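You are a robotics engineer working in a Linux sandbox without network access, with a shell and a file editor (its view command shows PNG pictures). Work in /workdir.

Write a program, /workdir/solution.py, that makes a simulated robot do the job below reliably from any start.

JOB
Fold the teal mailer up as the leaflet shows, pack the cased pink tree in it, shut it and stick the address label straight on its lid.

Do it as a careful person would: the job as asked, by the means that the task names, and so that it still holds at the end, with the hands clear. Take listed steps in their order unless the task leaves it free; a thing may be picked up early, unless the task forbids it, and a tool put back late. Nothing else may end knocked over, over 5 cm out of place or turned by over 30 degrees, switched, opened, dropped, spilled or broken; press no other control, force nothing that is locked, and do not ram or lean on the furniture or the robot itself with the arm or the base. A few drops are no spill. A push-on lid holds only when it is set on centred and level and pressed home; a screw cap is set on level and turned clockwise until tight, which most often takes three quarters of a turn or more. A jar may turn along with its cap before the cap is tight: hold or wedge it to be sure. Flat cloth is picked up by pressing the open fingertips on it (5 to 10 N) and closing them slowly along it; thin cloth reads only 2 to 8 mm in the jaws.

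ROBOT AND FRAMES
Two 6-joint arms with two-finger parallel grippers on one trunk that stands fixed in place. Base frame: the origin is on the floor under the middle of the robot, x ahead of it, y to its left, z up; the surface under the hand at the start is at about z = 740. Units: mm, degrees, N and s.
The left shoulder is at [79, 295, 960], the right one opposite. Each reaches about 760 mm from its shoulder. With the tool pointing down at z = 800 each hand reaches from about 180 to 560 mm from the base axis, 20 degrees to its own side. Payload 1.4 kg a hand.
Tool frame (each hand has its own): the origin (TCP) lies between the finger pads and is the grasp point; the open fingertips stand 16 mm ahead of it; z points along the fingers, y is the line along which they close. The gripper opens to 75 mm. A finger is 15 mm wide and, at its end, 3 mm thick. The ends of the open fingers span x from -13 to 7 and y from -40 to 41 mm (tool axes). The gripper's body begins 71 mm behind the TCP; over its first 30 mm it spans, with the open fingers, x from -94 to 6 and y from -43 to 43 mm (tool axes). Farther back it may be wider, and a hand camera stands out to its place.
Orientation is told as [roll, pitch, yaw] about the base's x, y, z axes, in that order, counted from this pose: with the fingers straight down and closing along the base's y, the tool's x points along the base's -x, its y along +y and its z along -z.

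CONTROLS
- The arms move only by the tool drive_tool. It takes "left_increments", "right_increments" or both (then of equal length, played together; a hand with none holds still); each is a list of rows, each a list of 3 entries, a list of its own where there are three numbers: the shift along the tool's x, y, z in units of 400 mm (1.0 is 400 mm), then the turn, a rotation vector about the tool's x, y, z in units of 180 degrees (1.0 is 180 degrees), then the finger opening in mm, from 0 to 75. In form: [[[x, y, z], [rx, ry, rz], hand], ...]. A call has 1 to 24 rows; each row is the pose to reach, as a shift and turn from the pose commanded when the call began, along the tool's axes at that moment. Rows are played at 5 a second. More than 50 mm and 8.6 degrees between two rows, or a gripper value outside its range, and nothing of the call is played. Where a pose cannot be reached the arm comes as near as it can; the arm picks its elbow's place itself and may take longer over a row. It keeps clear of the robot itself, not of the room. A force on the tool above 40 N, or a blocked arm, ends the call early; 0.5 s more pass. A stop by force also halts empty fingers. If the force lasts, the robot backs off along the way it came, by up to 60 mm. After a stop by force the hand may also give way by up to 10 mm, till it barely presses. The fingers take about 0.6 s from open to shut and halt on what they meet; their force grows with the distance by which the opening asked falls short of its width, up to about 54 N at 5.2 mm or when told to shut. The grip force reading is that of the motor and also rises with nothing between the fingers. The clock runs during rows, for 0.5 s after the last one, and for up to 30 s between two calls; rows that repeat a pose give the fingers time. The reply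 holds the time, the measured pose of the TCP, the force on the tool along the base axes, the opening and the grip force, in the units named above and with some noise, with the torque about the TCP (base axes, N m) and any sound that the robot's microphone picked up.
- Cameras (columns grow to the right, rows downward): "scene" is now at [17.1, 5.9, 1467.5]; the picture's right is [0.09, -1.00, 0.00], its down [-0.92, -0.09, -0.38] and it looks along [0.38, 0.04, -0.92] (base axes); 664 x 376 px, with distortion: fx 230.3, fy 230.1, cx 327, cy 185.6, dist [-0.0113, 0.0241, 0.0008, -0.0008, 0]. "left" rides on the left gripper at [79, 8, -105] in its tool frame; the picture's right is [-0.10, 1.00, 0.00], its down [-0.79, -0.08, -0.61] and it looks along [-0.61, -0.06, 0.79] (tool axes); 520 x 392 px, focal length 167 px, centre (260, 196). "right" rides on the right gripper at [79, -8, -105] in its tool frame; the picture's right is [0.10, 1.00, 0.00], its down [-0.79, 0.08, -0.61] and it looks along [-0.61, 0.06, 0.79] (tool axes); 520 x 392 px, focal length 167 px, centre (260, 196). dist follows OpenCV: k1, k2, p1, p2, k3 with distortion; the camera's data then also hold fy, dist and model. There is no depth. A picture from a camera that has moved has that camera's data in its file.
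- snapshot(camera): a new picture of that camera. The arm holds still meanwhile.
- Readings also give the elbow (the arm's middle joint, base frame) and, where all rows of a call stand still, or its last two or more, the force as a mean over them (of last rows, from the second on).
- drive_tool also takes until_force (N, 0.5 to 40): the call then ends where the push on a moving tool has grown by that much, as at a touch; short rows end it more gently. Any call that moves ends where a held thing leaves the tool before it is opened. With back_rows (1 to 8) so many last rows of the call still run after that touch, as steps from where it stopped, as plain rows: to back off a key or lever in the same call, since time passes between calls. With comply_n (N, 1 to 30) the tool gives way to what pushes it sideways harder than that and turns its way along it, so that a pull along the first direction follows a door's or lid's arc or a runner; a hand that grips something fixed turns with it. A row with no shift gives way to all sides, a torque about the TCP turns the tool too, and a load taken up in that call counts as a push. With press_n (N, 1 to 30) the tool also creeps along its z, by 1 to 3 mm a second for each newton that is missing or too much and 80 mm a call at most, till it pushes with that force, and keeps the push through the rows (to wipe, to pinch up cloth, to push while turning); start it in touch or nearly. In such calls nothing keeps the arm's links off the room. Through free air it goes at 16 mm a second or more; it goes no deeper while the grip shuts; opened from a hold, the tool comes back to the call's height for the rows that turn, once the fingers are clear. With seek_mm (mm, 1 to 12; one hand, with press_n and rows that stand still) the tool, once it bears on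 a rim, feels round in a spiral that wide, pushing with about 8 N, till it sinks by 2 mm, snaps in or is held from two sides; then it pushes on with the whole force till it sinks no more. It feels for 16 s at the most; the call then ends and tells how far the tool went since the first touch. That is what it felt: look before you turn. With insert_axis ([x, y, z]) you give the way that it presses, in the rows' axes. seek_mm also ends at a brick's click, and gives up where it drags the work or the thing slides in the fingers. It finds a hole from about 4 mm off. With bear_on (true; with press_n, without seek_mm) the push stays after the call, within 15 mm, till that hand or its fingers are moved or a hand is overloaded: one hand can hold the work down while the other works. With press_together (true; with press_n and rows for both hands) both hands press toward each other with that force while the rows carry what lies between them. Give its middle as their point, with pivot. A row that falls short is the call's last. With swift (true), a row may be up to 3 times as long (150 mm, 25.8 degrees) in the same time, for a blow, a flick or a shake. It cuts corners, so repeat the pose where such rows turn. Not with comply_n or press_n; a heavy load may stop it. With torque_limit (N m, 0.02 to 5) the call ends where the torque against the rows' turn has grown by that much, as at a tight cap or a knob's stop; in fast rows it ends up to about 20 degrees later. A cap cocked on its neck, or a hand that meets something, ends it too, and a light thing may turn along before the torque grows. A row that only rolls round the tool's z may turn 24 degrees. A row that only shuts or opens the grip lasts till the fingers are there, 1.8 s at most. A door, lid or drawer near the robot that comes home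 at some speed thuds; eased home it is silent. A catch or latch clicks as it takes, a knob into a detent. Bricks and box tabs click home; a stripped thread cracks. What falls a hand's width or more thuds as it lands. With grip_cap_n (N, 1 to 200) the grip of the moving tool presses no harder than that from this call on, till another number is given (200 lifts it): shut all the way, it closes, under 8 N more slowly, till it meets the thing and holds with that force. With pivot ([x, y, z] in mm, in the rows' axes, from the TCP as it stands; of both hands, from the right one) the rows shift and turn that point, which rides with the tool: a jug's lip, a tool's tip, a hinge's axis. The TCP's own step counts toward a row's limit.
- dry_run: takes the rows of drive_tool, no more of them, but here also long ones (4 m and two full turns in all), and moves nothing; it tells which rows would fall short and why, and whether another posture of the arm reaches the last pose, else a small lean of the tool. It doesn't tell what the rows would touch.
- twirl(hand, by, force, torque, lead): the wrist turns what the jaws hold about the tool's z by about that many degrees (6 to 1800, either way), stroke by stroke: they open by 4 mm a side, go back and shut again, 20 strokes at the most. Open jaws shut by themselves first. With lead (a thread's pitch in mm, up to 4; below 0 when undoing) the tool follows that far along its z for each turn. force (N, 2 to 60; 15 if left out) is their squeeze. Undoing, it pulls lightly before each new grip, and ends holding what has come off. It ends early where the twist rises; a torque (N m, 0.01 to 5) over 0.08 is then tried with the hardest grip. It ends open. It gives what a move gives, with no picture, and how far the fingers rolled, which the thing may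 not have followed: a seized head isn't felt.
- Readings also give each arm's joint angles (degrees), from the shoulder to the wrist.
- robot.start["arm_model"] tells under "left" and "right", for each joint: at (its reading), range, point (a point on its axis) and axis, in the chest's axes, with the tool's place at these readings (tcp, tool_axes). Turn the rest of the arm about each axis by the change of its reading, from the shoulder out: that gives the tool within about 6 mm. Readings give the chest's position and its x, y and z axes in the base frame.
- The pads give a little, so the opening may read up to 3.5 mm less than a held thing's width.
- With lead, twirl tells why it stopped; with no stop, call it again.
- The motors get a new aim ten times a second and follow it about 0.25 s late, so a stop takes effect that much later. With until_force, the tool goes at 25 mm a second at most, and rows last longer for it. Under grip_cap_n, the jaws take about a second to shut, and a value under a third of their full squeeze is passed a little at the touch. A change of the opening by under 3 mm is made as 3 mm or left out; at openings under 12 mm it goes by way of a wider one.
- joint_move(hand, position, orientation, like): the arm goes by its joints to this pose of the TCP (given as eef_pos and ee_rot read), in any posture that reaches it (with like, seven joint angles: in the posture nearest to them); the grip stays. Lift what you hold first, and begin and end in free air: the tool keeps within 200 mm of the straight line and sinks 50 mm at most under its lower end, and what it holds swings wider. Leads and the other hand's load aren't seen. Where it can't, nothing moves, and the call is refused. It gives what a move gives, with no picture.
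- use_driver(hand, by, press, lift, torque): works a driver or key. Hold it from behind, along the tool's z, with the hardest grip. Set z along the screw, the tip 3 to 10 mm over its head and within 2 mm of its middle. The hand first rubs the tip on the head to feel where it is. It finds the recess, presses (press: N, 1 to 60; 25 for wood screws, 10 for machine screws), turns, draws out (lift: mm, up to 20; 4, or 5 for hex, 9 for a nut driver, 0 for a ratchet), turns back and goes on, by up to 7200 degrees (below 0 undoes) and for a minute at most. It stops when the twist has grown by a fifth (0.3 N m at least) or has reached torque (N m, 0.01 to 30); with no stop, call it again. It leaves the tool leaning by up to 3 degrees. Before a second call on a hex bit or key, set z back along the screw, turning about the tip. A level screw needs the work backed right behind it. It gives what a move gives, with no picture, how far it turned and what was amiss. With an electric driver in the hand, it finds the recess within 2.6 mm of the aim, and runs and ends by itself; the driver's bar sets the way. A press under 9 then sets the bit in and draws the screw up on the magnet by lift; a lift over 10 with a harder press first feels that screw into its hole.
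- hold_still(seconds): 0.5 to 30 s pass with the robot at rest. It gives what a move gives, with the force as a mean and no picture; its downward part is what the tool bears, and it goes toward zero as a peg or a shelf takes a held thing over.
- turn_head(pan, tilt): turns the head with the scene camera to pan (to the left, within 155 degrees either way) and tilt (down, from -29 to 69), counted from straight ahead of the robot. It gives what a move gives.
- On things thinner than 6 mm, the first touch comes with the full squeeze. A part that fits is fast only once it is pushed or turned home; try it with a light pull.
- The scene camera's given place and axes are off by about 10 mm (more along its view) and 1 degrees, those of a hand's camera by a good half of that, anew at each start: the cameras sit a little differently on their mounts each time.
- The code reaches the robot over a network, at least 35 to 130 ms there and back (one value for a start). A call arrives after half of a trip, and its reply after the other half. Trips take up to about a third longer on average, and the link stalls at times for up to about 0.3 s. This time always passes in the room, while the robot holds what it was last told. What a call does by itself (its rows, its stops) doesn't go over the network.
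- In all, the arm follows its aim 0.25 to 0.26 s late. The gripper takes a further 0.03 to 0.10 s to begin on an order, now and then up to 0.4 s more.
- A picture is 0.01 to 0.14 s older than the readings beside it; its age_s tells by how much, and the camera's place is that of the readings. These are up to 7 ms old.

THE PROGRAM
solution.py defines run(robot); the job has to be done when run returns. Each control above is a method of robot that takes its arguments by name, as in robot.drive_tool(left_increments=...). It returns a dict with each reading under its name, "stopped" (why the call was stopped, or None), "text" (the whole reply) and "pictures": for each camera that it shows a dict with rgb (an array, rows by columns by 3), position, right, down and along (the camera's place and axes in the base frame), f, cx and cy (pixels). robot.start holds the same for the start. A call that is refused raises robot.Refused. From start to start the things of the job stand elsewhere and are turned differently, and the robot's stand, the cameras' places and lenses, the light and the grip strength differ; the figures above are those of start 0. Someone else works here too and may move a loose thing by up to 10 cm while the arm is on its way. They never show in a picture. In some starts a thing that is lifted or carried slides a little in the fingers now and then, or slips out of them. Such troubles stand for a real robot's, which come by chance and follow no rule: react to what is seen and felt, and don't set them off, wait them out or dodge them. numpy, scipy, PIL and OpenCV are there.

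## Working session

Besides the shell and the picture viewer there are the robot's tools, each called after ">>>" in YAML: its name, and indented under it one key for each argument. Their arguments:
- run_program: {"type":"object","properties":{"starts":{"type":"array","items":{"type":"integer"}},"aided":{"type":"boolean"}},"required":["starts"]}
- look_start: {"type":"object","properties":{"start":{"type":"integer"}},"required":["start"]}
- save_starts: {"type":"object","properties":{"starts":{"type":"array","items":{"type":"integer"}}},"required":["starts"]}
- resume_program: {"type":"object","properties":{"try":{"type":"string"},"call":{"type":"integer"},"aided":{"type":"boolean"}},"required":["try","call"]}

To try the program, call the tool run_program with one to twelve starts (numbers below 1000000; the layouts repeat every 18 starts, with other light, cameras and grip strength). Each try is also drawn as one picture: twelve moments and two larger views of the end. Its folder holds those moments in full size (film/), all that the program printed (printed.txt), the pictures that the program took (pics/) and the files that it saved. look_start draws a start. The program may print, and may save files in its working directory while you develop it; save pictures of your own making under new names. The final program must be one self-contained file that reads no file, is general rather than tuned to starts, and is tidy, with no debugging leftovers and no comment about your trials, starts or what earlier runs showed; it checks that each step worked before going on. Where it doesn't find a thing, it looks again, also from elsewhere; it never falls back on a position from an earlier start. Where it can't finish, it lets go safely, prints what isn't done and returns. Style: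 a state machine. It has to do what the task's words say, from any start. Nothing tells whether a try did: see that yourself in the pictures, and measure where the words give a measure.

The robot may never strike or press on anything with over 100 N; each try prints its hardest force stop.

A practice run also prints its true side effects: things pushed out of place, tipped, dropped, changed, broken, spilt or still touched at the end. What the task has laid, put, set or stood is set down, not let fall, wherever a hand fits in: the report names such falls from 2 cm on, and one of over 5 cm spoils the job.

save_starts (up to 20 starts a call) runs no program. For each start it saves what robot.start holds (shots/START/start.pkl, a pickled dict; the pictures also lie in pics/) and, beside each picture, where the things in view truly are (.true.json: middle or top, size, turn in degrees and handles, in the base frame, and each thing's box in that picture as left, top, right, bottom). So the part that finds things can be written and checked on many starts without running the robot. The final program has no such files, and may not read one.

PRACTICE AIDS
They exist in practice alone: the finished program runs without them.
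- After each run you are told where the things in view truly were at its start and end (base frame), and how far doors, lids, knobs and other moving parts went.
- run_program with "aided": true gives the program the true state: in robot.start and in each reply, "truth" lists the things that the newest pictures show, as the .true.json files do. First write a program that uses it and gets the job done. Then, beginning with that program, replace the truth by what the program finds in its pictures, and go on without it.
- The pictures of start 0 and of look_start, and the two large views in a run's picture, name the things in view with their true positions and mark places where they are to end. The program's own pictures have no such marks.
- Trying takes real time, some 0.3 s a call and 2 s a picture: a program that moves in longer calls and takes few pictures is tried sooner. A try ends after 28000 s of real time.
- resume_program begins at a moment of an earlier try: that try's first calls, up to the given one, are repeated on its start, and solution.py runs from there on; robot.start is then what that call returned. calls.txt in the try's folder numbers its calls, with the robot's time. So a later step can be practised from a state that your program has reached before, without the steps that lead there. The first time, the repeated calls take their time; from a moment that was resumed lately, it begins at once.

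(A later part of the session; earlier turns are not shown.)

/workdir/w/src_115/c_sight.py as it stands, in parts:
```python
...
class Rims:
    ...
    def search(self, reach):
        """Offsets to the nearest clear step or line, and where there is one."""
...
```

>>> run_program:
  starts: [51,115,120,131]
  aided: true

```text
start 51: the program ran to its end; ended at 2173 s after 1250 calls; force stops 0; side effects: none; picture: runs/115_start51/film.png
truly, at the start (base frame, mm): teal mailer middle [241.0, 85.0, 741.0], turned -104.0 degrees; cased pink tree middle [451.0, 269.0, 760.0], turned -39.0 degrees; teal mailer inside top [245.0, 84.0, 743.0], turned -104.0 degrees; address label middle [389.0, -267.0, 815.0], turned -94.0 degrees; orange carnelian tree middle [221.0, 485.0, 772.0], turned -90.0 degrees; yellow citrine tree middle [256.0, 425.0, 772.0], turned -90.0 degrees; stepped side middle [333.0, 551.0, 850.0], turned -90.0 degrees; purple amethyst tree middle [301.0, 485.0, 772.0], turned -90.0 degrees; stepped side middle [333.0, 599.0, 850.0], turned -90.0 degrees; blue sodalite tree middle [336.0, 425.0, 772.0], turned -90.0 degrees; label feeder middle [428.0, -269.0, 777.0], turned -94.0 degrees; green aventurine tree middle [386.0, 485.0, 772.0], turned -90.0 degrees; slotted block middle [334.0, 575.0, 750.0], turned -90.0 degrees; red garnet tree middle [421.0, 425.0, 772.0], turned -90.0 degrees; new roller middle [381.0, -750.0, 766.0], turned -90.0 degrees; roller cradle middle [381.0, -745.0, 752.0], turned -90.0 degrees
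truly, at the end (base frame, mm): address label middle [407.0, -80.0, 799.0], turned -60.0 degrees; blue sodalite tree middle [336.0, 425.0, 772.0], turned -90.0 degrees; stepped side middle [333.0, 551.0, 850.0], turned -90.0 degrees; yellow citrine tree middle [256.0, 425.0, 772.0], turned -90.0 degrees; purple amethyst tree middle [301.0, 485.0, 772.0], turned -90.0 degrees; green aventurine tree middle [386.0, 485.0, 772.0], turned -90.0 degrees; red garnet tree middle [421.0, 425.0, 772.0], turned -90.0 degrees; orange carnelian tree middle [221.0, 485.0, 772.0], turned -90.0 degrees; stepped side middle [333.0, 599.0, 850.0], turned -90.0 degrees; label feeder middle [428.0, -269.0, 777.0], turned -94.0 degrees; slotted block middle [334.0, 575.0, 750.0], turned -90.0 degrees; teal mailer right wall top middle [438.0, -138.0, 800.0], turned to 79.1 degrees (shut 90.0, open 0.0); teal mailer right outer wall middle [440.0, -141.0, 771.0], turned to 89.6 degrees (shut 90.0, open 0.0); teal mailer right inner wall middle [436.0, -135.0, 772.0], turned to 100.1 degrees (shut 90.0, open 0.0); teal mailer front wall middle [344.0, -93.0, 770.0], turned to 89.1 degrees (shut 90.0, open 0.0); teal mailer tuck flap middle [349.0, -91.0, 769.0], turned to 82.8 degrees (shut 90.0, open 0.0)
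truly, parts that move: teal mailer left back ear turns from 90 (shut) to 0 (open) degrees: 0 at the start, -1 to 130.1 on the way, 89.5 at the end; teal mailer left lid wing turns from 90 (shut) to 0 (open) degrees: 0 at the start, -4.3 to 151.9 on the way, 89 at the end; teal mailer left inner wall turns from 90 (shut) to 0 (open) degrees: 0 at the start, 0 to 115.5 on the way, 97.8 at the end; teal mailer left wall top turns from 90 (shut) to 0 (open) degrees: 0 at the start, -0.1 to 97.2 on the way, 81.4 at the end; teal mailer left outer wall turns from 90 (shut) to 0 (open) degrees: -0 at the start, -0.1 to 90.5 on the way, 89.6 at the end; teal mailer back wall turns from 90 (shut) to 0 (open) degrees: -0 at the start, -0 to 91.4 on the way, 86.1 at the end; teal mailer left front ear turns from 90 (shut) to 0 (open) degrees: -0 at the start, -3 to 135.3 on the way, 89.5 at the end; teal mailer front wall turns from 90 (shut) to 0 (open) degrees: 0 at the start, 0 to 136.8 on the way, 89.1 at the end
ue | back ?/84 Lfear 90/88 Lbear ?/86 Louter ?/90 Ltop 73/80 Linner ?/100 Rbear ?/93 Rinner ?/30 | box 459 41 -7 est 457 40 -7 276s 476M
  use ll 15 [[90, 4, 0], [90, 4, 0]] at [457.  40.  -7.] 0s
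  !! 852 heard: click, click
842-857 [15] press the left side home: True | front ?/89 Lbear ?/90 Ltop 81/80 | box 459 41 -7 est 457 40 -7 26s 476M
  spot [460. 180.  30.] 5s
  advance 874 7 True [460. 180.  30.] 46s
  use rr 2 [[0, -28, 58], [0, -28, -2]] hold front 26 2 at [461. 182.  30.] 57s
857-920 [16] crease the top of the right side: True | Rfear ?/84 Rbear ?/76 Router ?/25 Rtop ?/26 Rinner ?/46 | box 463 179 30 est 461 180 30 252s 476M
  use rr 6 [[0, -40, 42], [0, -40, 0]] hold front 26 8 at [461. 180.  30.] 0s
  STOP 957 stopped in row 3 (right hand): the held thing left the tool; the commanded pose is now the measured one
  !! 964 heard: click, click
920-976 [17] close the right side: True | Rfear ?/90 Rbear ?/90 Router ?/89 Rtop ?/80 Rinner ?/100 | box 464 176 29 est 462 177 30 238s 476M
  spot [340. -80.  20.] 7s
  advance 995 10 True [340. -80.  20.] 48s
  use ll 4 [[-90, -30, 0], [-90, -30, 0]] at [339. -82.  20.] 63s
  case to [339. -82. 110.] [336.0, -81.0, 763.0]
976-1022 [19] pack the tree: True | Rtop 79/80 | box 340 -82 20 est 339 -82 20 111s 476M
  use rr 0 [[30, -20, 10], [30, -20, 10]] hold lid 34 5 at [339. -82.  20.] 2s
1022-1062 [20] bend the tuck flap: True | tuck ?/65 Lwing ?/3 | box 333 -84 19 est 333 -84 20 130s 476M
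  use ll 3 [[30, 40, -50], [30, -10, -60]] hold tuck 30 2 at [333. -84.  20.] 1s
1062-1100 [21] bend the left wing: True | Lwing ?/89 | box 333 -84 20 est 332 -84 20 103s 476M
  use rr 0 [[-60, 40, 50], [-60, 20, 50]] hold tuck 30 7 at [332. -84.  20.] 1s
   fit 1113 right 0.50 65
1100-1139 [22] bend the right wing: True | Rwing 87/89 | box 332 -84 20 est 331 -84 20 103s 476M
  spot [400. -60.  30.] 4s
  advance 1155 4 True [400. -60.  30.] 40s
1139-1159 [23] line the mailer up: True | Rfear 90/89 | box 403 -62 30 est 401 -61 31 51s 476M
  use ll 15 [[-90, -40, -26], [-90, -40, 2]] at [401. -61.  31.] 0s
   fit 1184 left 0.29 45
1159-1191 [24] shut the lid: True | front 89/89 back ?/90 lid ?/91 tuck 83/89 Router 90/90 Rinner 100/100 | box 396 -64 29 est 395 -63 30 85s 476M
   fit 1214 left 0.56 75
1191-1225 [25] lay the label on the lid: True |  | box 396 -64 29 est 395 -63 30 124s 476M
1225-1250 [26] press the label down: True |  | box 396 -64 29 est 395 -64 30 40s 476M
The mailer is folded, packed, shut and labelled.

start 115: the program ran to its end; ended at 1639 s after 990 calls; force stops 0; side effects: post label is still touched; picture: runs/115_start115/film.png
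truly, at the start (base frame, mm): teal mailer middle [450.0, 137.0, 741.0], turned 168.0 degrees; cased pink tree middle [419.0, 338.0, 760.0], turned 178.0 degrees; teal mailer inside top [450.0, 133.0, 743.0], turned 168.0 degrees; address label middle [310.0, -298.0, 815.0], turned -86.0 degrees; teal mailer right lid wing middle [318.0, -14.0, 741.0], turned to 0.0 degrees (shut 90.0, open 0.0); teal mailer right back ear middle [324.0, 75.0, 741.0], turned to 0.0 degrees (shut 90.0, open 0.0); teal mailer right front ear middle [360.0, 245.0, 741.0], turned to -0.0 degrees (shut 90.0, open 0.0); teal mailer lid middle [414.0, -34.0, 741.0], turned to -0.0 degrees (shut 90.0, open 0.0); teal mailer tuck flap middle [397.0, -115.0, 741.0], turned to -0.0 degrees (shut 90.0, open 0.0); teal mailer right wall top middle [304.0, 168.0, 741.0], turned to 0.0 degrees (shut 90.0, open 0.0); teal mailer right outer wall middle [335.0, 161.0, 741.0], turned to -0.0 degrees (shut 90.0, open 0.0); teal mailer right inner wall middle [273.0, 175.0, 741.0], turned to 0.0 degrees (shut 90.0, open 0.0); teal mailer back wall middle [432.0, 51.0, 741.0], turned to -0.0 degrees (shut 90.0, open 0.0); yellow citrine tree middle [306.0, 425.0, 772.0], turned -90.0 degrees; teal mailer front wall middle [468.0, 223.0, 741.0], turned to 0.0 degrees (shut 90.0, open 0.0); blue sodalite tree middle [386.0, 425.0, 772.0], turned -90.0 degrees
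truly, at the end (base frame, mm): address label middle [298.0, -374.0, 975.0], turned -154.0 degrees; yellow citrine tree middle [306.0, 425.0, 772.0], turned -90.0 degrees; blue sodalite tree middle [386.0, 425.0, 772.0], turned -90.0 degrees; purple amethyst tree middle [351.0, 485.0, 772.0], turned -90.0 degrees; orange carnelian tree middle [271.0, 485.0, 772.0], turned -90.0 degrees; stepped side middle [383.0, 551.0, 850.0], turned -90.0 degrees; green aventurine tree middle [436.0, 485.0, 772.0], turned -90.0 degrees; label feeder middle [350.0, -295.0, 777.0], turned -86.0 degrees; red garnet tree middle [471.0, 425.0, 772.0], turned -90.0 degrees; stepped side middle [383.0, 599.0, 850.0], turned -90.0 degrees; slotted block middle [383.0, 575.0, 750.0], turned -90.0 degrees; teal mailer left wall top middle [335.0, 65.0, 800.0], turned to 79.8 degrees (shut 90.0, open 0.0); teal mailer right wall top middle [416.0, -85.0, 800.0], turned to 79.5 degrees (shut 90.0, open 0.0); walnut stand base middle [383.0, 750.0, 749.0], turned -90.0 degrees; teal mailer left outer wall middle [333.0, 68.0, 771.0], turned to 89.6 degrees (shut 90.0, open 0.0); new roller middle [431.0, -750.0, 766.0], turned -90.0 degrees
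truly, parts that move: teal mailer right lid wing turns from 90 (shut) to 0 (open) degrees: 0 at the start, 0 to 155.6 on the way, 89.1 at the end; teal mailer right back ear turns from 90 (shut) to 0 (open) degrees: 0 at the start, 0 to 136.9 on the way, 89.5 at the end; teal mailer right front ear turns from 90 (shut) to 0 (open) degrees: -0 at the start, -2.1 to 133.2 on the way, 89.5 at the end; teal mailer lid turns from 90 (shut) to 0 (open) degrees: -0 at the start, -1.3 to 95.4 on the way, 95.4 at the end; teal mailer tuck flap turns from 90 (shut) to 0 (open) degrees: -0 at the start, -0 to 123.6 on the way, 83.6 at the end; teal mailer right wall top turns from 90 (shut) to 0 (open) degrees: 0 at the start, 0 to 90.4 on the way, 79.5 at the end; teal mailer right outer wall turns from 90 (shut) to 0 (open) degrees: -0 at the start, -0.6 to 90.5 on the way, 89.6 at the end; teal mailer right inner wall turns from 90 (shut) to 0 (open) degrees: 0 at the start, 0 to 113.2 on the way, 99.7 at the end
 ?/67 Rinner ?/-2 | box 361 216 18 est 358 221 19 216s 456M
  use rr 7 [[0, -30, 42], [0, -30, 0]] hold front 26 2 at [358. 221.  19.] 0s
  !! 720 heard: click, click
679-732 [17] close the right side: True | Rfear ?/90 Rbear ?/89 Router ?/89 Rtop ?/80 Rinner ?/100 | box 361 216 17 est 357 221 19 178s 456M
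  spot [340. -40.  20.] 9s
  advance 748 9 True [340. -40.  20.] 44s
  use ll 4 [[-90, -30, 0], [-90, -30, 0]] at [341. -39.  20.] 61s
  case to [341. -39. 110.] [336.0, -44.0, 763.0]
732-773 [19] pack the tree: True | Rtop 80/80 | box 338 -45 19 est 341 -39 20 104s 456M
  use rr 0 [[-15, -20, 10], [-15, -20, 10]] hold lid 34 5 at [341. -39.  20.] 2s
773-810 [20] bend the tuck flap: True | tuck ?/66 | box 335 -44 17 est 338 -39 18 114s 456M
  use ll 3 [[30, 30, -50], [30, -10, -60]] hold tuck 30 7 at [338. -39.  18.] 1s
810-848 [21] bend the left wing: True | Lwing ?/89 Rwing 0/-0 | box 335 -45 17 est 338 -41 19 103s 456M
  use rr 0 [[-60, 40, 50], [-60, 20, 50]] hold tuck 30 7 at [338. -41.  19.] 1s
848-883 [22] bend the right wing: True | Rwing 89/89 | box 335 -46 18 est 338 -40 19 93s 456M
  spot [380.   0.  30.] 3s
  advance 898 3 True [380.   0.  30.] 35s
883-902 [23] line the mailer up: True | Lwing 87/89 | box 378 -7 29 est 380 -1 30 45s 456M
  use ll 4 [[-90, -28, -26], [-90, -28, 1]] at [380.  -1.  30.] 0s
902-930 [24] shut the lid: True | back ?/91 lid ?/91 tuck ?/89 Rfear 90/90 | box 375 -10 28 est 381 -3 30 67s 456M
  STOP 942 stopped in row 1 (right hand): the held thing left the tool; the commanded pose is now the measured one
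930-942 [25] lay the label on the lid: TROUBLE | front 90/89 tuck 84/89 Router 90/90 Rinner 100/100 | est 381 -3 30 19s 456M
lay the label on the lid: a move ended early: stopped in row 1 (right hand): the held thing left the tool; the commanded pose is now the measured one
949-955 [25] lay the label on the lid: False |  | box 375 -10 28 est 378 -4 30 16s 456M
955-960 [25] lay the label on the lid: False |  | est 378 -4 30 11s 456M
960-965 [25] lay the label on the lid: False |  | est 378 -4 30 12s 456M
965-970 [25] lay the label on the lid: False |  | est 378 -4 30 11s 456M
970-975 [25] lay the label on the lid: False |  | est 378 -4 30 11s 456M
975-980 [25] lay the label on the lid: False |  | est 378 -4 30 11s 456M
980-985 [25] lay the label on the lid: False |  | est 378 -4 30 12s 456M
985-990 [25] lay the label on the lid: False |  | est 378 -4 30 11s 456M
Not done: lay the label on the lid; press the label down

start 120: the program ran to its end; ended at 2138 s after 1202 calls; force stops 2, the hardest at 40 N; side effects: none; picture: runs/115_start120/film.png
truly, at the start (base frame, mm): teal mailer middle [362.0, 139.0, 741.0], turned -105.0 degrees; cased pink tree middle [374.0, 405.0, 760.0], turned -164.0 degrees; teal mailer inside top [366.0, 138.0, 743.0], turned -105.0 degrees; address label middle [383.0, -198.0, 815.0], turned -103.0 degrees; teal mailer right inner wall middle [315.0, -37.0, 741.0], turned to 0.0 degrees (shut 90.0, open 0.0); teal mailer right wall top middle [323.0, -6.0, 741.0], turned to 0.0 degrees (shut 90.0, open 0.0); teal mailer right outer wall middle [332.0, 25.0, 741.0], turned to -0.0 degrees (shut 90.0, open 0.0); teal mailer right front ear middle [250.0, 54.0, 741.0], turned to -0.0 degrees (shut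 90.0, open 0.0); teal mailer right back ear middle [417.0, 9.0, 741.0], turned to 0.0 degrees (shut 90.0, open 0.0); teal mailer left front ear middle [308.0, 269.0, 741.0], turned to -0.0 degrees (shut 90.0, open 0.0); teal mailer front wall middle [278.0, 162.0, 741.0], turned to 0.0 degrees (shut 90.0, open 0.0); teal mailer left outer wall middle [393.0, 252.0, 741.0], turned to -0.0 degrees (shut 90.0, open 0.0); teal mailer left wall top middle [402.0, 283.0, 741.0], turned to 0.0 degrees (shut 90.0, open 0.0); label feeder middle [422.0, -207.0, 777.0], turned -103.0 degrees; teal mailer left inner wall middle [410.0, 314.0, 741.0], turned to 0.0 degrees (shut 90.0, open 0.0); teal mailer back wall middle [447.0, 116.0, 741.0], turned to -0.0 degrees (shut 90.0, open 0.0)
truly, at the end (base frame, mm): address label middle [311.0, -204.0, 740.0], turned -132.0 degrees; yellow citrine tree middle [306.0, 525.0, 772.0], turned -90.0 degrees; blue sodalite tree middle [386.0, 525.0, 772.0], turned -90.0 degrees; orange carnelian tree middle [271.0, 585.0, 772.0], turned -90.0 degrees; purple amethyst tree middle [351.0, 585.0, 772.0], turned -90.0 degrees; red garnet tree middle [471.0, 525.0, 772.0], turned -90.0 degrees; green aventurine tree middle [436.0, 585.0, 772.0], turned -90.0 degrees; stepped side middle [383.0, 651.0, 850.0], turned -90.0 degrees; label feeder middle [422.0, -207.0, 777.0], turned -103.0 degrees; stepped side middle [383.0, 699.0, 850.0], turned -90.0 degrees; new roller middle [431.0, -650.0, 766.0], turned -90.0 degrees; roller cradle middle [431.0, -645.0, 752.0], turned -90.0 degrees; slotted block middle [383.0, 675.0, 750.0], turned -90.0 degrees; teal mailer right wall top middle [391.0, -92.0, 800.0], turned to 80.5 degrees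 (shut 90.0, open 0.0); teal mailer right outer wall middle [393.0, -95.0, 771.0], turned to 89.6 degrees (shut 90.0, open 0.0); teal mailer right inner wall middle [390.0, -89.0, 772.0], turned to 98.7 degrees (shut 90.0, open 0.0)
truly, parts that move: teal mailer right inner wall turns from 90 (shut) to 0 (open) degrees: 0 at the start, 0 to 111.6 on the way, 98.7 at the end; teal mailer right wall top turns from 90 (shut) to 0 (open) degrees: 0 at the start, -0.1 to 98.3 on the way, 80.5 at the end; teal mailer right outer wall turns from 90 (shut) to 0 (open) degrees: -0 at the start, -0.1 to 90.5 on the way, 89.6 at the end; teal mailer right front ear turns from 90 (shut) to 0 (open) degrees: -0 at the start, -2.8 to 133.2 on the way, 89.5 at the end; teal mailer right back ear turns from 90 (shut) to 0 (open) degrees: 0 at the start, 0 to 137.8 on the way, 89.5 at the end; teal mailer left front ear turns from 90 (shut) to 0 (open) degrees: -0 at the start, -2.8 to 139.2 on the way, 89.5 at the end; teal mailer front wall turns from 90 (shut) to 0 (open) degrees: 0 at the start, 0 to 136.6 on the way, 89 at the end; teal mailer left outer wall turns from 90 (shut) to 0 (open) degrees: -0 at the start, -0.8 to 90.5 on the way, 89.6 at the end
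6. 120.] [322.0, -32.0, 763.0]
867-922 [19] pack the tree: True |  | box 320 -32 31 est 322 -36 30 137s 466M
  use rr 0 [[30, -20, 0], [30, -30, 0]] hold lid 34 5 at [322. -36.  30.] 2s
922-959 [20] bend the tuck flap: True | tuck ?/68 | box 321 -32 31 est 323 -37 29 130s 466M
  use ll 3 [[30, 40, -40], [30, -10, -60]] hold tuck 30 7 at [323. -37.  29.] 1s
959-995 [21] bend the left wing: True | Lwing ?/89 | box 321 -33 31 est 323 -39 29 112s 466M
  use rr 0 [[-60, 40, 50], [-60, 20, 50]] hold tuck 30 7 at [323. -39.  29.] 1s
995-1031 [22] bend the right wing: True | lid ?/-2 Rwing ?/89 | box 324 -34 31 est 324 -38 29 105s 466M
  spot [360. -20.  20.] 5s
  advance 1047 3 True [360. -20.  20.] 40s
1031-1051 [23] line the mailer up: True | tuck ?/63 | box 358 -13 21 est 360 -19 20 52s 466M
  use ll 5 [[-90, -40, -24], [-90, -40, 2]] at [360. -19.  20.] 0s
1051-1080 [24] shut the lid: True | back ?/90 lid ?/91 tuck ?/89 Router 90/88 Rtop 80/80 Rinner 99/100 | box 360 -13 22 est 363 -19 20 72s 466M
  STOP 1093 stopped in row 3 (right hand): the force on the tool passed its limit at 40 N (the readings are from after the stop); the commanded pose is now the measured one
1080-1093 [25] lay the label on the lid: TROUBLE | front 89/89 lid 96/91 tuck 83/89 Lwing 89/89 Rwing 89/89 | est 363 -19 20 20s 466M
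lay the label on the lid: a move ended early: stopped in row 3 (right hand): the force on the tool passed its limit at 40 N (the readings are from after the stop); the commanded pose is now the measured one
  STOP 1113 stopped in row 4 (right hand): the held thing left the tool; the commanded pose is now the measured one
1100-1133 [25] lay the label on the lid: False |  | est 363 -19 19 79s 466M
1133-1147 [25] lay the label on the lid: False |  | est 363 -19 19 21s 466M
1147-1159 [25] lay the label on the lid: False |  | est 363 -19 19 19s 466M
1159-1171 [25] lay the label on the lid: False |  | est 363 -19 19 20s 466M
1171-1190 [25] lay the label on the lid: False |  | est 363 -19 19 30s 466M
1190-1191 [25] lay the label on the lid: TROUBLE |  | est 363 -19 19 1s 466M
lay the label on the lid: the right hand cannot reach its place
1194-1195 [25] lay the label on the lid: TROUBLE |  | est 363 -18 20 1s 466M
lay the label on the lid: the right hand cannot reach its place
1198-1199 [25] lay the label on the lid: TROUBLE |  | est 363 -18 20 1s 466M
lay the label on the lid: the right hand cannot reach its place
Not done: lay the label on the lid; press the label down

start 131: the program ran to its end; ended at 2132 s after 1156 calls; force stops 0; side effects: none; picture: runs/115_start131/film.png
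truly, at the start (base frame, mm): teal mailer middle [355.0, 7.0, 741.0], turned -108.0 degrees; cased pink tree middle [573.0, 179.0, 760.0], turned -118.0 degrees; teal mailer inside top [359.0, 5.0, 743.0], turned -108.0 degrees; address label middle [573.0, -325.0, 815.0], turned -76.0 degrees; orange carnelian tree middle [321.0, 435.0, 772.0], turned -90.0 degrees; yellow citrine tree middle [356.0, 375.0, 772.0], turned -90.0 degrees; purple amethyst tree middle [401.0, 435.0, 772.0], turned -90.0 degrees; stepped side middle [433.0, 501.0, 850.0], turned -90.0 degrees; blue sodalite tree middle [436.0, 375.0, 772.0], turned -90.0 degrees; stepped side middle [433.0, 549.0, 850.0], turned -90.0 degrees; slotted block middle [434.0, 525.0, 750.0], turned -90.0 degrees; green aventurine tree middle [486.0, 435.0, 772.0], turned -90.0 degrees; red garnet tree middle [521.0, 375.0, 772.0], turned -90.0 degrees; walnut stand base middle [433.0, 700.0, 749.0], turned -90.0 degrees; new roller middle [481.0, -800.0, 766.0], turned -90.0 degrees; teal mailer left inner wall middle [411.0, 180.0, 741.0], turned to 0.0 degrees (shut 90.0, open 0.0)
truly, at the end (base frame, mm): teal mailer middle [423.0, 159.0, 741.0], turned -52.0 degrees; cased pink tree middle [639.0, 372.0, 760.0], turned -135.0 degrees; teal mailer inside top [426.0, 162.0, 743.0], turned -52.0 degrees; address label middle [573.0, -325.0, 815.0], turned -76.0 degrees; orange carnelian tree middle [321.0, 435.0, 772.0], turned -90.0 degrees; teal mailer left lid wing middle [450.0, 304.0, 846.0], turned to -1.4 degrees (shut 90.0, open 0.0); yellow citrine tree middle [356.0, 375.0, 772.0], turned -90.0 degrees; purple amethyst tree middle [401.0, 435.0, 772.0], turned -90.0 degrees; stepped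 side middle [433.0, 501.0, 850.0], turned -90.0 degrees; blue sodalite tree middle [436.0, 375.0, 772.0], turned -90.0 degrees; stepped side middle [433.0, 549.0, 850.0], turned -90.0 degrees; teal mailer left wall top middle [347.0, 258.0, 790.0], turned to 34.6 degrees (shut 90.0, open 0.0); teal mailer left inner wall middle [363.0, 237.0, 804.0], turned to 73.3 degrees (shut 90.0, open 0.0); green aventurine tree middle [486.0, 435.0, 772.0], turned -90.0 degrees; teal mailer tuck flap middle [538.0, 248.0, 920.0], turned to -0.0 degrees (shut 90.0, open 0.0); teal mailer left back ear middle [405.0, 261.0, 777.0], turned to 75.5 degrees (shut 90.0, open 0.0)
truly, parts that move: teal mailer left inner wall turns from 90 (shut) to 0 (open) degrees: 0 at the start, 0 to 123.7 on the way, 73.3 at the end; teal mailer left wall top turns from 90 (shut) to 0 (open) degrees: 0 at the start, -5.8 to 61.1 on the way, 34.6 at the end; teal mailer left outer wall turns from 90 (shut) to 0 (open) degrees: -0 at the start, -0.1 to 90.5 on the way, 89.8 at the end; teal mailer left front ear turns from 90 (shut) to 0 (open) degrees: -0 at the start, -1.9 to 130.3 on the way, 79.4 at the end; teal mailer left back ear turns from 90 (shut) to 0 (open) degrees: 0 at the start, 0 to 132.4 on the way, 75.5 at the end; teal mailer right back ear turns from 90 (shut) to 0 (open) degrees: 0 at the start, 0 to 133.7 on the way, 76.3 at the end; teal mailer right inner wall turns from 90 (shut) to 0 (open) degrees: 0 at the start, 0 to 50.2 on the way, 24.6 at the end; teal mailer right lid wing turns from 90 (shut) to 0 (open) degrees: 0 at the start, -2 to 24.1 on the way, 4 at the end
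/68 lid ?/-5 Lbear ?/84 Linner ?/57 Lwing ?/-5 Rfear ?/76 | box 449 -57 -7 est 446 -55 -7 284s 477M
  spot [440.  80. -10.] 3s
  advance 695 5 True [440.  80. -10.] 44s
  use ll 18 [[0, -40, -42], [0, -40, 0]] hold left back ear 26 5 at [444.  81. -10.] 53s
  STOP 733 stopped in row 1 (left hand): the held thing left the tool; the commanded pose is now the measured one
679-768 [14] close the left side: False | Lfear 79/88 Ltop 34/52 Linner 73/58 | box 442 84 -9 est 438 86 -8 309s 477M
  use ll 18 [[0, -40, -42], [0, -40, 0]] hold left back ear 26 6 at [438.  86.  -8.] 0s
  STOP 802 stopped in row 3 (left hand): the held thing left the tool; the commanded pose is now the measured one
  STOP 805 stopped in row 3 (left hand): the held thing left the tool; the commanded pose is now the measured one
768-841 [14] close the left side: False |  | box 432 96 -6 est 426 98 -5 276s 477M
  spot [520.  40. -20.] 3s
  advance 856 5 True [520.  40. -20.] 43s
  use ll 18 [[0, -40, -42], [0, -40, 0]] hold left back ear 26 7 at [522.  40. -20.] 51s
841-930 [14] close the left side: False | front ?/80 Rfear ?/73 Rinner ?/27 | box 517 37 -18 est 512 40 -17 319s 477M
  use ll 17 [[0, -40, -42], [0, -40, 0]] hold left back ear 26 7 at [512.  40. -17.] 0s
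930-995 [14] close the left side: False | Lfear 79/83 | box 512 40 -15 est 507 43 -14 254s 477M
  spot [440. 160.  30.] 3s
  advance 1008 7 True [440. 160.  30.] 38s
  use ll 5 [[0, -20, -42], [0, -20, 0]] hold left back ear 26 -0 at [441. 163.  30.] 49s
  STOP 1046 stopped in row 1 (left hand): the held thing left the tool; the commanded pose is now the measured one
  STOP 1047 stopped in row 1 (left hand): the held thing left the tool; the commanded pose is now the measured one
  STOP 1051 stopped in row 1 (left hand): the held thing left the tool; the commanded pose is now the measured one
995-1085 [14] close the left side: False | Lfear ?/106 Lbear 75/87 Lwing -1/1 Rfear ?/59 Rinner ?/23 | box 437 156 36 est 431 160 36 325s 477M
  use ll 10 [[0, -20, -42], [0, -20, 0]] hold left back ear 26 2 at [431. 160.  36.] 0s
1085-1156 [14] close the left side: False | lid ?/-1 Lfear ?/112 Lbear 76/84 | box 423 159 38 est 418 162 38 274s 477M
Not done: close the left side; press the left side home; crease the top of the right side; close the right side; press the right side home; pack the tree; bend the tuck flap; bend the left wing; bend the right wing; line the mailer up; shut the lid; lay the label on the lid; press the label down
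```

```bash
cd /workdir; cat src/k_label.py; for s in 115 120; do echo == $s; awk '/^## .* shut the lid/{f=1} f' runs/115_start$s/log.txt | cut -c1-170 | head -40; done
```

```text
from i_case import *

# ---------------------------------------------------------------------------
# The address label
# ---------------------------------------------------------------------------

STUCK = shift(2, -15, WALL)   # the label on the lid, where the leaflet draws it
NIP = -27.0                   # the fingertips hold the label up to here, from its middle
FREE = LABEL[0] / 2 - NIP
DROOP = 5


def label_path(folds, feeder):
    """The fingers nip the end that overhangs the feeder, one above and one below; a steep hand keeps a little farther
    off. On the lid the free end touches first; the hand swings down round it, and then draws its lower finger out."""
    flip, pitch, slant, slope = choices((1, -1), (-30, -15, -7, 0, 7, 15, 30), (25, 33, 41, 50, 58, 65),
                                        (28, 36, 45))

    def nip(x, z, tilt, above=0):
        return posed(vec(x, 0, z), 90 * flip, pitch, -flip * (90 - tilt)) @ shift(0, flip * above, 0)

    def swing(angle, height=0):
        return STUCK @ nip(NIP + FREE * (1 - cosd(angle)), FREE * sind(angle) + height, slope)

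    origin, steep, off = feeder @ shift(0, 0, LABEL_HEIGHT), slope + DROOP, np.maximum(slant - 33, 0) / 9
    return Path([(origin @ nip(NIP - back - off, z + off, slant), gap, folds)
                 for back, z, gap in ((48 - 0.4 * slant, 6, 26), (0, 0, 26), (20, 75, 0))]
                + [(pose, 0, folds) for pose in (swing(steep, 45), swing(steep, 5), swing(steep),
                                                 swing(steep * 2 / 3), swing(steep / 3), swing(4))]
                + [(STUCK @ nip(NIP - back, z, slope, 6), 12, folds) for back, z in ((0, 5), (28, 4), (45, 25))],
                ('lid', 'front', 'tuck'), bias=(slant / 30) ** 2 + slope / 15 + abs(pitch) / 30)


def dab_path(folds, label):
    """Two fingertips press the label down, bit by bit from its far end."""
    yaw, pitch = choices((0, 180), np.arange(-45, 46, 9))
    return Path([(label @ posed((x, 0, z), yaw, pitch), 28, folds) for x in np.linspace(35, -35, 6) for z in (12, 0)],
                ['lid'], bias=abs(pitch) / 15, press=7)


class Labeller(CaseHandler):
    def see_label(self):
        """Look at the feeder from above; gives the pose of the label on it, or None."""
        hand = HAND[np.sign(self.room.feeder[1, 3])]
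        back, yaw, pitch = choices((10, 40, 70), range(-90, 91, 15), (-20, 0, 20))
        views = self.room.feeder @ posed(vec(-back, 0, 135), yaw, pitch)
        margin = joint_margin(self.belief.joints(hand, views))
        self.travel(hand, views[(np.minimum(margin, 10) + margin / 50 - back / 10).argmax()], 75)
        view = self.snapshot(hand)
        near = spot(self.room.feeder) + grid(*2 * [np.arange(-40, 41, 8)], np.arange(-20, 21, 10))
        tints, camera = Tints(view), self.camera(hand, view)
        found = FEEDER.find(tints, camera, near)
        return None if found is None else LABEL_ON_FEEDER.find(tints, camera, spot(found)[None], (4, 4, 4))

    def take_label(self, plan):
        hand = plan.hand
        self.travel(hand, plan.poses[0], plan.path.gaps[0])
        self.settle(hand)
        self.follow(plan, 1, 2, pace=6, rest=1)
        self.grip(hand, 0, rest=4, grip_cap_n=20)
        self.follow(plan, 2, 3, sliding=True, pace=5)

    def lay_label(self, plan):
        hand, other = plan.hand, OTHER[plan.hand]
        self.travel(hand, plan.poses[3])
        self.look(hand)
        self.settle(hand, plan.poses[4])
        self.follow(plan, 5, 9, pace=4, rest=1)
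        path = hold_path(self.belief.folds, apply(STUCK, grid((10, 22), [0], [0])), ['lid'], press=6)
        pin = Plan(self, other, 'left', path, self.belief.box, joined(plan.balls()[8:]))
        if pin.slack > -2:
            self.hold(pin)
        self.follow(plan, 9, 10, sliding=True, rest=2, grip_cap_n=200)
        for i in (10, 11):
            self.follow(plan, i, i + 1, sliding=True, pace=4, rest=1)
        if pin.slack > -2:
            self.leave(pin)

    def dab(self, plan):
        self.approach(plan)
        for up, down in zip(plan.poses[::2], plan.poses[1::2]):
            self.go(plan.hand, [up, down, down], force=np.outer((0, 0, 1), pressing(plan.path.press)), pace=8, rest=2)
            self.go(plan.hand, [down, up], pace=8)
        self.withdraw(plan.hand)
== 115
## 930 shut the lid True
932 r [-202.5 -220.5 136.4] err [1.0 -1.3 1.4] rot [-1 -0 1] F [-0 -3 0] gap 0>0.0 43N travel<see_label
933 r [-202.7 -220.4 136.4] err [0.8 -1.2 1.4] rot [-1 -0 0] F [0 -3 0] gap 75>74.7 0N travel<see_label
935 r [-202.8 -220.8 136.5] err [0.7 -1.7 1.5] rot [-1 -0 0] F [0 -3 -0] gap 26>25.9 0N travel<take_label
936 r [-244.9 -202.7 86.8] err [1.4 -3.3 2.3] rot [-1 -0 0] F [-3 2 0] gap 26>25.9 0N travel<take_label
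937 r [-247.4 -199.2 84.4] err [-1.1 0.3 -0.2] rot [-0 0 -0] F [-2 -4 -0] gap 26>25.9 0N settle<take_label
938 r [-248.3 -199.7 83.6] err [-2.0 -0.3 -1.0] rot [0 0 -0] F [3 -2 -1] gap 26>25.9 0N settle<take_label
939 r [-245.2 -198.8 84.1] err [1.0 0.7 -0.4] rot [-0 0 0] F [-0 -5 1] gap 26>25.9 0N settle<take_label
940 r [-245.4 -200.9 86.0] err [0.8 -1.5 1.5] rot [-0 -0 -0] F [2 -2 -1] gap 26>25.9 0N settle<take_label
941 r [-226.6 -210.4 78.3] err [-0.4 -1.8 -0.2] rot [-1 0 0] F [-2 -5 2] gap 26>25.9 0N take_label<label
942 r [-216.8 -214.9 87.7] err [0.0 0.0 0.0] rot [-0 -0 0] F [0 0 0] gap 0>0.4 36N take_label<label
## 942 lay the label on the lid TROUBLE
943 r [-216.8 -214.8 87.7] err [-0.0 0.2 0.0] rot [0 -0 0] F [1 0 -0] gap 0>0.4 36N back_off<recover
944 r [-216.8 -214.8 87.7] err [-0.0 0.2 0.0] rot [0 -0 0] F [1 0 -0] gap 0>0.4 36N back_off<recover
945 r [-234.0 -204.6 127.8] err [1.2 0.9 0.2] rot [0 -0 0] F [-2 3 1] gap 0>0.4 36N back_off<recover
946 r [-257.8 -332.6 259.4] err [1.4 -0.1 -0.6] rot [0 0 0] F [-2 1 -1] gap 0>0.4 36N travel<park
949 LOOK scene left right 0.78 629 0.5s front ?/89 back ?/91 lid ?/91 tuck ?/89 Lfear ?/90 Lbear ?/90 Louter 90/90 Ltop 80/80 Linner ?/100 Lwing ?/89 Rfear 90/90 Rbear ?/
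951 r [-203.5 -217.2 135.2] err [1.7 -0.6 0.2] rot [0 -0 0] F [-5 4 -1] gap 0>0.4 36N travel<see_label
952 r [-204.3 -216.8 135.0] err [0.8 -0.3 0.1] rot [0 -0 0] F [-1 2 -0] gap 75>74.7 0N travel<see_label
954 r [-256.3 -332.4 259.5] err [1.0 -0.6 -0.5] rot [0 0 -0] F [-2 1 -1] gap 75>74.7 0N travel<park
## 955 lay the label on the lid False
957 r [-206.0 -456.7 135.6] err [1.5 0.1 0.6] rot [0 0 0] F [-3 3 -2] gap 75>74.7 0N travel<see_label
959 r [-256.7 -332.2 259.9] err [0.5 -0.5 -0.1] rot [-0 -0 0] F [-0 1 -0] gap 75>74.7 0N travel<park
## 960 lay the label on the lid False
962 r [-213.5 -460.9 133.2] err [-0.3 0.2 -1.8] rot [0 0 0] F [1 -1 1] gap 75>74.7 0N travel<see_label
964 r [-257.4 -332.2 258.6] err [-0.1 -0.4 -1.3] rot [0 -0 0] F [0 3 -1] gap 75>74.7 0N travel<park
## 965 lay the label on the lid False
967 r [-211.1 -455.3 133.9] err [-0.4 2.1 -1.0] rot [0 0 0] F [1 -3 0] gap 75>74.7 0N travel<see_label
969 r [-257.3 -330.3 259.4] err [-0.0 1.4 -0.5] rot [0 0 -0] F [-1 2 -1] gap 75>74.7 0N travel<park
## 970 lay the label on the lid False
972 r [-208.1 -451.9 133.8] err [1.8 2.5 -1.2] rot [0 0 0] F [-0 -2 0] gap 75>74.7 0N travel<see_label
974 r [-256.0 -329.8 260.5] err [1.2 2.0 0.5] rot [0 0 -0] F [-2 1 -1] gap 75>74.7 0N travel<park
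## 975 lay the label on the lid False
977 r [-208.3 -453.5 134.4] err [1.4 1.0 -0.5] rot [-0 -0 0] F [2 -5 1] gap 75>74.7 0N travel<see_label
979 r [-256.8 -330.6 256.2] err [0.4 1.1 -3.8] rot [0 0 0] F [-0 -3 5] gap 75>74.7 0N travel<park
## 980 lay the label on the lid False
982 r [-233.4 -445.3 132.9] err [0.9 0.0 -2.0] rot [0 -0 0] F [-1 2 -0] gap 75>74.7 0N travel<see_label
984 r [-257.1 -332.0 259.0] err [0.1 -0.3 -0.9] rot [0 -0 0] F [0 1 1] gap 75>74.7 0N travel<park
## 985 lay the label on the lid False
987 r [-217.9 -455.0 135.4] err [2.9 0.1 0.4] rot [0 -0 0] F [-3 2 -2] gap 75>74.7 0N travel<see_label
== 120
## 1080 shut the lid True
1082 r [-54.7 -176.3 135.8] err [-0.1 0.2 0.8] rot [0 -0 -0] F [2 0 -1] gap 0>0.0 44N travel<see_label
1083 r [-55.3 -177.1 134.7] err [-0.8 -0.6 -0.3] rot [-0 0 -0] F [2 0 -1] gap 75>74.9 0N travel<see_label
1085 r [-55.4 -177.2 134.2] err [-0.8 -0.7 -0.8] rot [-0 0 -0] F [2 0 -0] gap 26>26.3 0N travel<take_label
1087 r [-93.3 -151.6 82.1] err [-1.3 -0.9 -1.6] rot [0 0 -1] F [0 -1 -2] gap 26>26.3 0N travel<take_label
1088 r [-91.7 -150.0 84.3] err [0.4 0.7 0.6] rot [0 -0 0] F [0 0 -1] gap 26>26.3 0N settle<take_label
1089 r [-90.1 -151.1 85.1] err [2.0 -0.4 1.4] rot [-0 -1 -0] F [-0 -1 -0] gap 26>26.3 0N settle<take_label
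1090 r [-93.3 -150.5 82.4] err [-1.3 0.2 -1.4] rot [-0 0 -0] F [-1 -4 0] gap 26>26.3 0N settle<take_label
1091 r [-92.4 -150.7 83.8] err [-0.4 -0.1 0.0] rot [0 -0 0] F [1 -0 1] gap 26>26.3 0N settle<take_label
1092 r [-71.8 -164.7 77.6] err [-0.4 -0.2 -0.1] rot [0 0 -0] F [2 -0 -2] gap 26>26.3 0N take_label<label
1093 r [-58.2 -165.6 91.8] err [0.0 0.0 0.0] rot [-0 0 0] F [0 0 0] gap 0>0.4 60N take_label<label
## 1093 lay the label on the lid TROUBLE
1094 r [-58.2 -165.7 91.6] err [0.1 -0.1 -0.1] rot [0 -0 0] F [-0 0 0] gap 0>0.4 60N back_off<recover
1095 r [-58.2 -165.7 91.6] err [0.1 -0.1 -0.1] rot [0 -0 0] F [-0 0 0] gap 0>0.4 60N back_off<recover
1096 r [-88.4 -162.3 124.7] err [-2.0 0.3 -2.1] rot [0 1 0] F [-1 -1 2] gap 0>0.4 60N back_off<recover
1097 r [-177.7 -362.3 258.3] err [-0.3 0.5 -1.7] rot [0 1 -0] F [-3 -1 -0] gap 0>0.4 60N travel<park
1100 LOOK scene left right 0.84 697 0.5s front ?/88 back ?/90 lid ?/91 tuck ?/89 Lfear ?/90 Lbear ?/89 Louter ?/89 Ltop ?/80 Linner ?/100 Lwing ?/89 Rfear ?/89 Rbear ?/90
1102 r [-56.8 -175.8 132.4] err [-1.9 0.0 -2.6] rot [0 1 0] F [-2 1 -1] gap 0>0.4 60N travel<see_label
1103 r [-58.8 -176.0 130.4] err [-3.9 -0.1 -4.5] rot [0 1 0] F [-1 1 1] gap 75>74.5 0N travel<see_label
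1105 r [-58.5 -176.0 130.2] err [-3.6 -0.1 -4.8] rot [-0 1 0] F [-1 1 1] gap 26>25.9 0N travel<take_label
1106 r [-76.5 -183.3 78.5] err [-3.7 1.5 -3.3] rot [0 1 0] F [1 1 -3] gap 26>25.9 0N travel<take_label
1107 r [-72.3 -185.9 82.4] err [0.5 -1.0 0.5] rot [0 0 -0] F [1 3 -3] gap 26>25.9 0N settle<take_label
1108 r [-72.4 -185.1 82.6] err [0.4 -0.2 0.7] rot [0 -0 -0] F [1 3 -3] gap 26>25.9 0N settle<take_label
1109 r [-73.9 -184.2 80.6] err [-1.1 0.6 -1.2] rot [-0 0 -0] F [2 1 -5] gap 26>25.9 0N settle<take_label
1110 r [-73.5 -184.0 81.8] err [-0.7 0.8 -0.1] rot [-0 0 0] F [3 -0 -8] gap 26>25.9 0N settle<take_label
1111 r [-55.8 -185.8 66.1] err [-13.8 6.3 -9.8] rot [1 3 0] F [8 -0 -2] gap 26>27.0 6N take_label<label
1112 r [-55.9 -185.5 66.5] err [-13.9 6.6 -9.4] rot [2 3 0] F [8 2 -3] gap 0>26.6 17N take_label<label
1113 r [-66.7 -175.4 78.8] err [0.0 0.0 0.0] rot [-0 0 0] F [0 0 0] gap 0>0.0 42N take_label<label
1114 r [-60.2 -190.2 152.8] err [1.3 -2.7 2.0] rot [-0 -0 -0] F [-0 2 1] gap 0>0.0 43N take_label<label
1115 r [1.8 -16.1 157.8] err [1.8 -1.0 -1.3] rot [-0 -0 -0] F [0 0 2] gap 0>0.0 42N travel<lay_label
1116 LOOK right 0.69 220 0.7s front 89/88 back 86/89 lid 96/91 tuck 83/89 Lfear ?/90 Lbear ?/89 Louter 90/89 Ltop 80/80 Linner 99/100 Lwing 89/89 Rfear ?/89 Rbear ?/90 Ro
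1117 r [1.5 -17.0 118.3] err [1.6 -2.0 -0.8] rot [-0 -0 -0] F [-1 1 0] gap 0>0.0 42N settle<lay_label
1118 r [-1.6 -15.3 116.3] err [-1.6 -0.3 -2.8] rot [-0 0 0] F [-1 0 2] gap 0>0.0 42N settle<lay_label
1119 r [-0.1 -14.5 118.4] err [-0.1 0.5 -0.7] rot [0 0 0] F [-2 -0 3] gap 0>0.0 42N settle<lay_label
1120 r [-22.5 -17.4 64.2] err [2.4 -2.4 -1.2] rot [-0 -0 -0] F [-2 1 3] gap 0>0.0 43N lay_label<label
1121 l [107.4 427.6 279.1] err [-0.8 0.1 2.7] rot [0 -1 0] F [3 2 2] gap 0>0.0 46N travel<approach
1122 l [33.0 -8.0 87.1] err [1.8 1.9 -3.0] rot [0 -0 0] F [-2 0 -0] gap 0>0.0 46N travel<approach
1123 LOOK left 0.82 77 0.3s front 89/88 back 86/89 lid 96/91 tuck 83/89 Lfear ?/90 Lbear ?/89 Louter 90/89 Ltop 80/80 Linner 99/100 Lwing 89/89 Rfear ?/89 Rbear ?/90 Rout
1124 l [31.3 -17.1 74.0] err [2.5 1.6 -2.4] rot [0 -0 1] F [1 -2 0] gap 0>0.0 45N settle<approach
1125 l [31.9 -17.1 63.9] err [3.2 1.6 -0.4] rot [0 -0 1] F [-1 -0 -1] gap 0>0.0 45N tighten<hold
```

```bash
cd /workdir; python3 - <<'E'
import glob,re,numpy as np
for f in sorted(glob.glob('runs/*/log.txt')):
    L=[l for l in open(f) if 'take_label' in l]
    if not L: continue
    P=lambda l:np.array([float(v) for v in re.search(r'\[(.*?)\]',l).group(1).split()])
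    E=lambda l:np.array([float(v) for v in re.search(r'err \[(.*?)\]',l).group(1).split()])
    k=[i for i,l in enumerate(L) if 'take_label<' in l]
    if len(k)<2: continue
    i=k[0]; a=P(L[i])-E(L[i])-P(L[i-1])+E(L[i-1]); h=np.hypot(*a[:2]); u=a[:2]/h; d=P(L[i+1])-P(L[i])
    print(f.split('/')[1],L[i].split()[:2],f'slant {(48-h)/.4:.0f} err {E(L[i])[:2]@u:.1f} {E(L[i])[2]:.1f} moved {d[:2]@u:.1f} {d[2]:.1f}',L[i+1].split('gap')[1].split('take')[0], L[i+2].split('gap')[1].split('take')[0] if len(L)>i+2 else '')
E
grep -n "FEEDER\|LABEL" src/dd_room.py; ls runs/115_start115/pics | tail -40 | tr '\n' ' '; ls runs/115_start120/pics | tail -40 | tr '\n' ' '; ls runs/115_start115/film
```

```text
103_start7 ['1281', 'r'] slant 20 err -4.1 0.5 moved 10.5 15.9  0>0.4 37N   0>0.4 36N 
105_start12 ['964', 'r'] slant 20 err -3.0 -0.8 moved 3.4 8.0  0>0.5 14N   0>0.5 14N 
106_start1 ['921', 'r'] slant 20 err 0.4 1.2 moved 4.1 9.1  0>0.4 53N   0>0.4 53N 
106_start14 ['958', 'r'] slant 20 err -0.6 3.1 moved 1.9 2.8  0>0.4 25N   0>0.4 25N 
106_start6 ['923', 'r'] slant 20 err -0.2 -1.7 moved 1.6 7.2  0>0.4 10N   0>0.4 12N 
107_start27 ['1209', 'r'] slant 20 err -0.5 -0.3 moved 1.6 4.8  0>0.5 17N   0>0.5 18N 
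111_start39 ['939', 'r'] slant 25 err 0.8 1.0 moved 2.2 4.3  0>0.4 23N   0>0.4 23N 
112_start22 ['1073', 'r'] slant 33 err -0.2 1.7 moved 3.3 6.3  0>0.3 27N   0>0.3 26N 
112_start23 ['965', 'r'] slant 25 err -2.1 3.5 moved 2.0 3.2  0>0.4 11N   0>0.4 11N 
112_start26 ['1627', 'r'] slant 25 err -0.7 1.4 moved 1.4 5.3  0>0.3 17N   0>0.3 16N 
112_start28 ['920', 'r'] slant 33 err -3.1 2.0 moved 3.7 7.2  0>0.5 32N   0>0.5 32N 
112_start54 ['912', 'r'] slant 25 err -2.8 2.8 moved 3.3 4.5  0>0.3 19N   0>0.3 19N 
112_start70 ['1064', 'r'] slant 25 err -0.5 4.3 moved 0.6 2.0  0>0.4 17N   0>0.4 16N 
112_start97 ['1438', 'r'] slant 65 err -1.3 0.0 moved -5.3 2.1  0>12.8 17N   0>0.2 56N 
113_start45 ['1212', 'r'] slant 25 err -0.9 3.3 moved 1.6 2.1  0>0.2 40N   0>0.2 40N 
113_start48 ['1073', 'r'] slant 58 err 1.3 -0.3 moved 11.0 11.4  0>0.3 33N   0>0.3 33N 
113_start49 ['964', 'r'] slant 33 err 1.1 4.8 moved 2.4 1.8  0>0.4 26N   0>0.4 26N 
115_start115 ['941', 'r'] slant 65 err 0.4 -0.2 moved 10.8 9.4  0>0.4 36N  
115_start120 ['1092', 'r'] slant 58 err -0.2 -0.1 moved 11.8 14.2  0>0.4 60N   26>25.9 0N travel<
115_start51 ['1201', 'r'] slant 33 err -0.5 -0.4 moved 4.6 6.1  0>0.4 29N   0>0.4 28N 
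11:LABEL, LABEL_HEIGHT = np.array([86.0, 56.0]), 75.0
89:    return [('bright', 0.5, outline(*(LABEL / 2 - reach), LABEL_HEIGHT)),
90:            ('bright', -0.5, outline(*(LABEL / 2 + reach), LABEL_HEIGHT))]
99:FEEDER = Pattern(0.6, *label_edges(4), ('bright', 0.5, grid((-30, 0, 30), (-15, 15), [LABEL_HEIGHT])),
100:                 ('bright', -0.25, grid((58, 88), (-45, 0, 45), [LABEL_HEIGHT])),
101:                 ('bright', -0.25, grid((0, 30), (-45, 45), [LABEL_HEIGHT])),
102:                 ('teal', -1, outline(55, 40, LABEL_HEIGHT)))
103:LABEL_ON_FEEDER = Pattern(0.4, *label_edges(1.2), *label_edges(3))
105:LABEL_ON_LID = Pattern(0.6, ('teal', -1, outline(*(LABEL / 2 - 3), WALL)), ('teal', 1, outline(*(LABEL / 2 + 3), WALL)))
130:    return FEEDER.find(Tints(view), camera, grid(np.arange(220, 760, 10.0), np.arange(-520, 520, 10.0),
909_right.json 909_right.png 924_right.json 924_right.png 930_scene.json 930_scene.png 931_left.json 931_left.png 932_right.json 932_right.png 935_left.json 935_left.png 949_scene.json 949_scene.png 950_left.json 950_left.png 951_right.json 951_right.png 954_left.json 954_left.png 975_left.json 975_left.png 977_scene.json 977_scene.png 978_left.json 978_left.png 979_right.json 979_right.png 980_scene.json 980_scene.png 983_right.json 983_right.png 996_scene.json 996_scene.png 997_left.json 997_left.png 998_right.json 998_right.png 999_scene.json 999_scene.png 915_right.json 915_right.png 916_scene.json 916_scene.png 917_scene.json 917_scene.png 920_left.json 920_left.png 921_scene.json 921_scene.png 936_scene.json 936_scene.png 937_left.json 937_left.png 938_right.json 938_right.png 942_left.json 942_left.png 944_scene.json 944_scene.png 947_left.json 947_left.png 949_scene.json 949_scene.png 952_left.json 952_left.png 967_scene.json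 967_scene.png 968_left.json 968_left.png 969_right.json 969_right.png 970_scene.json 970_scene.png 973_left.json 973_left.png 982_right.json 982_right.png 999_right.json 999_right.png 00_0s.png
01_163s.png
02_408s.png
03_749s.png
04_1007s.png
05_1245s.png
06_1515s.png
07_1591s.png
08_1605s.png
09_1617s.png
10_1628s.png
11_1639s.png
```

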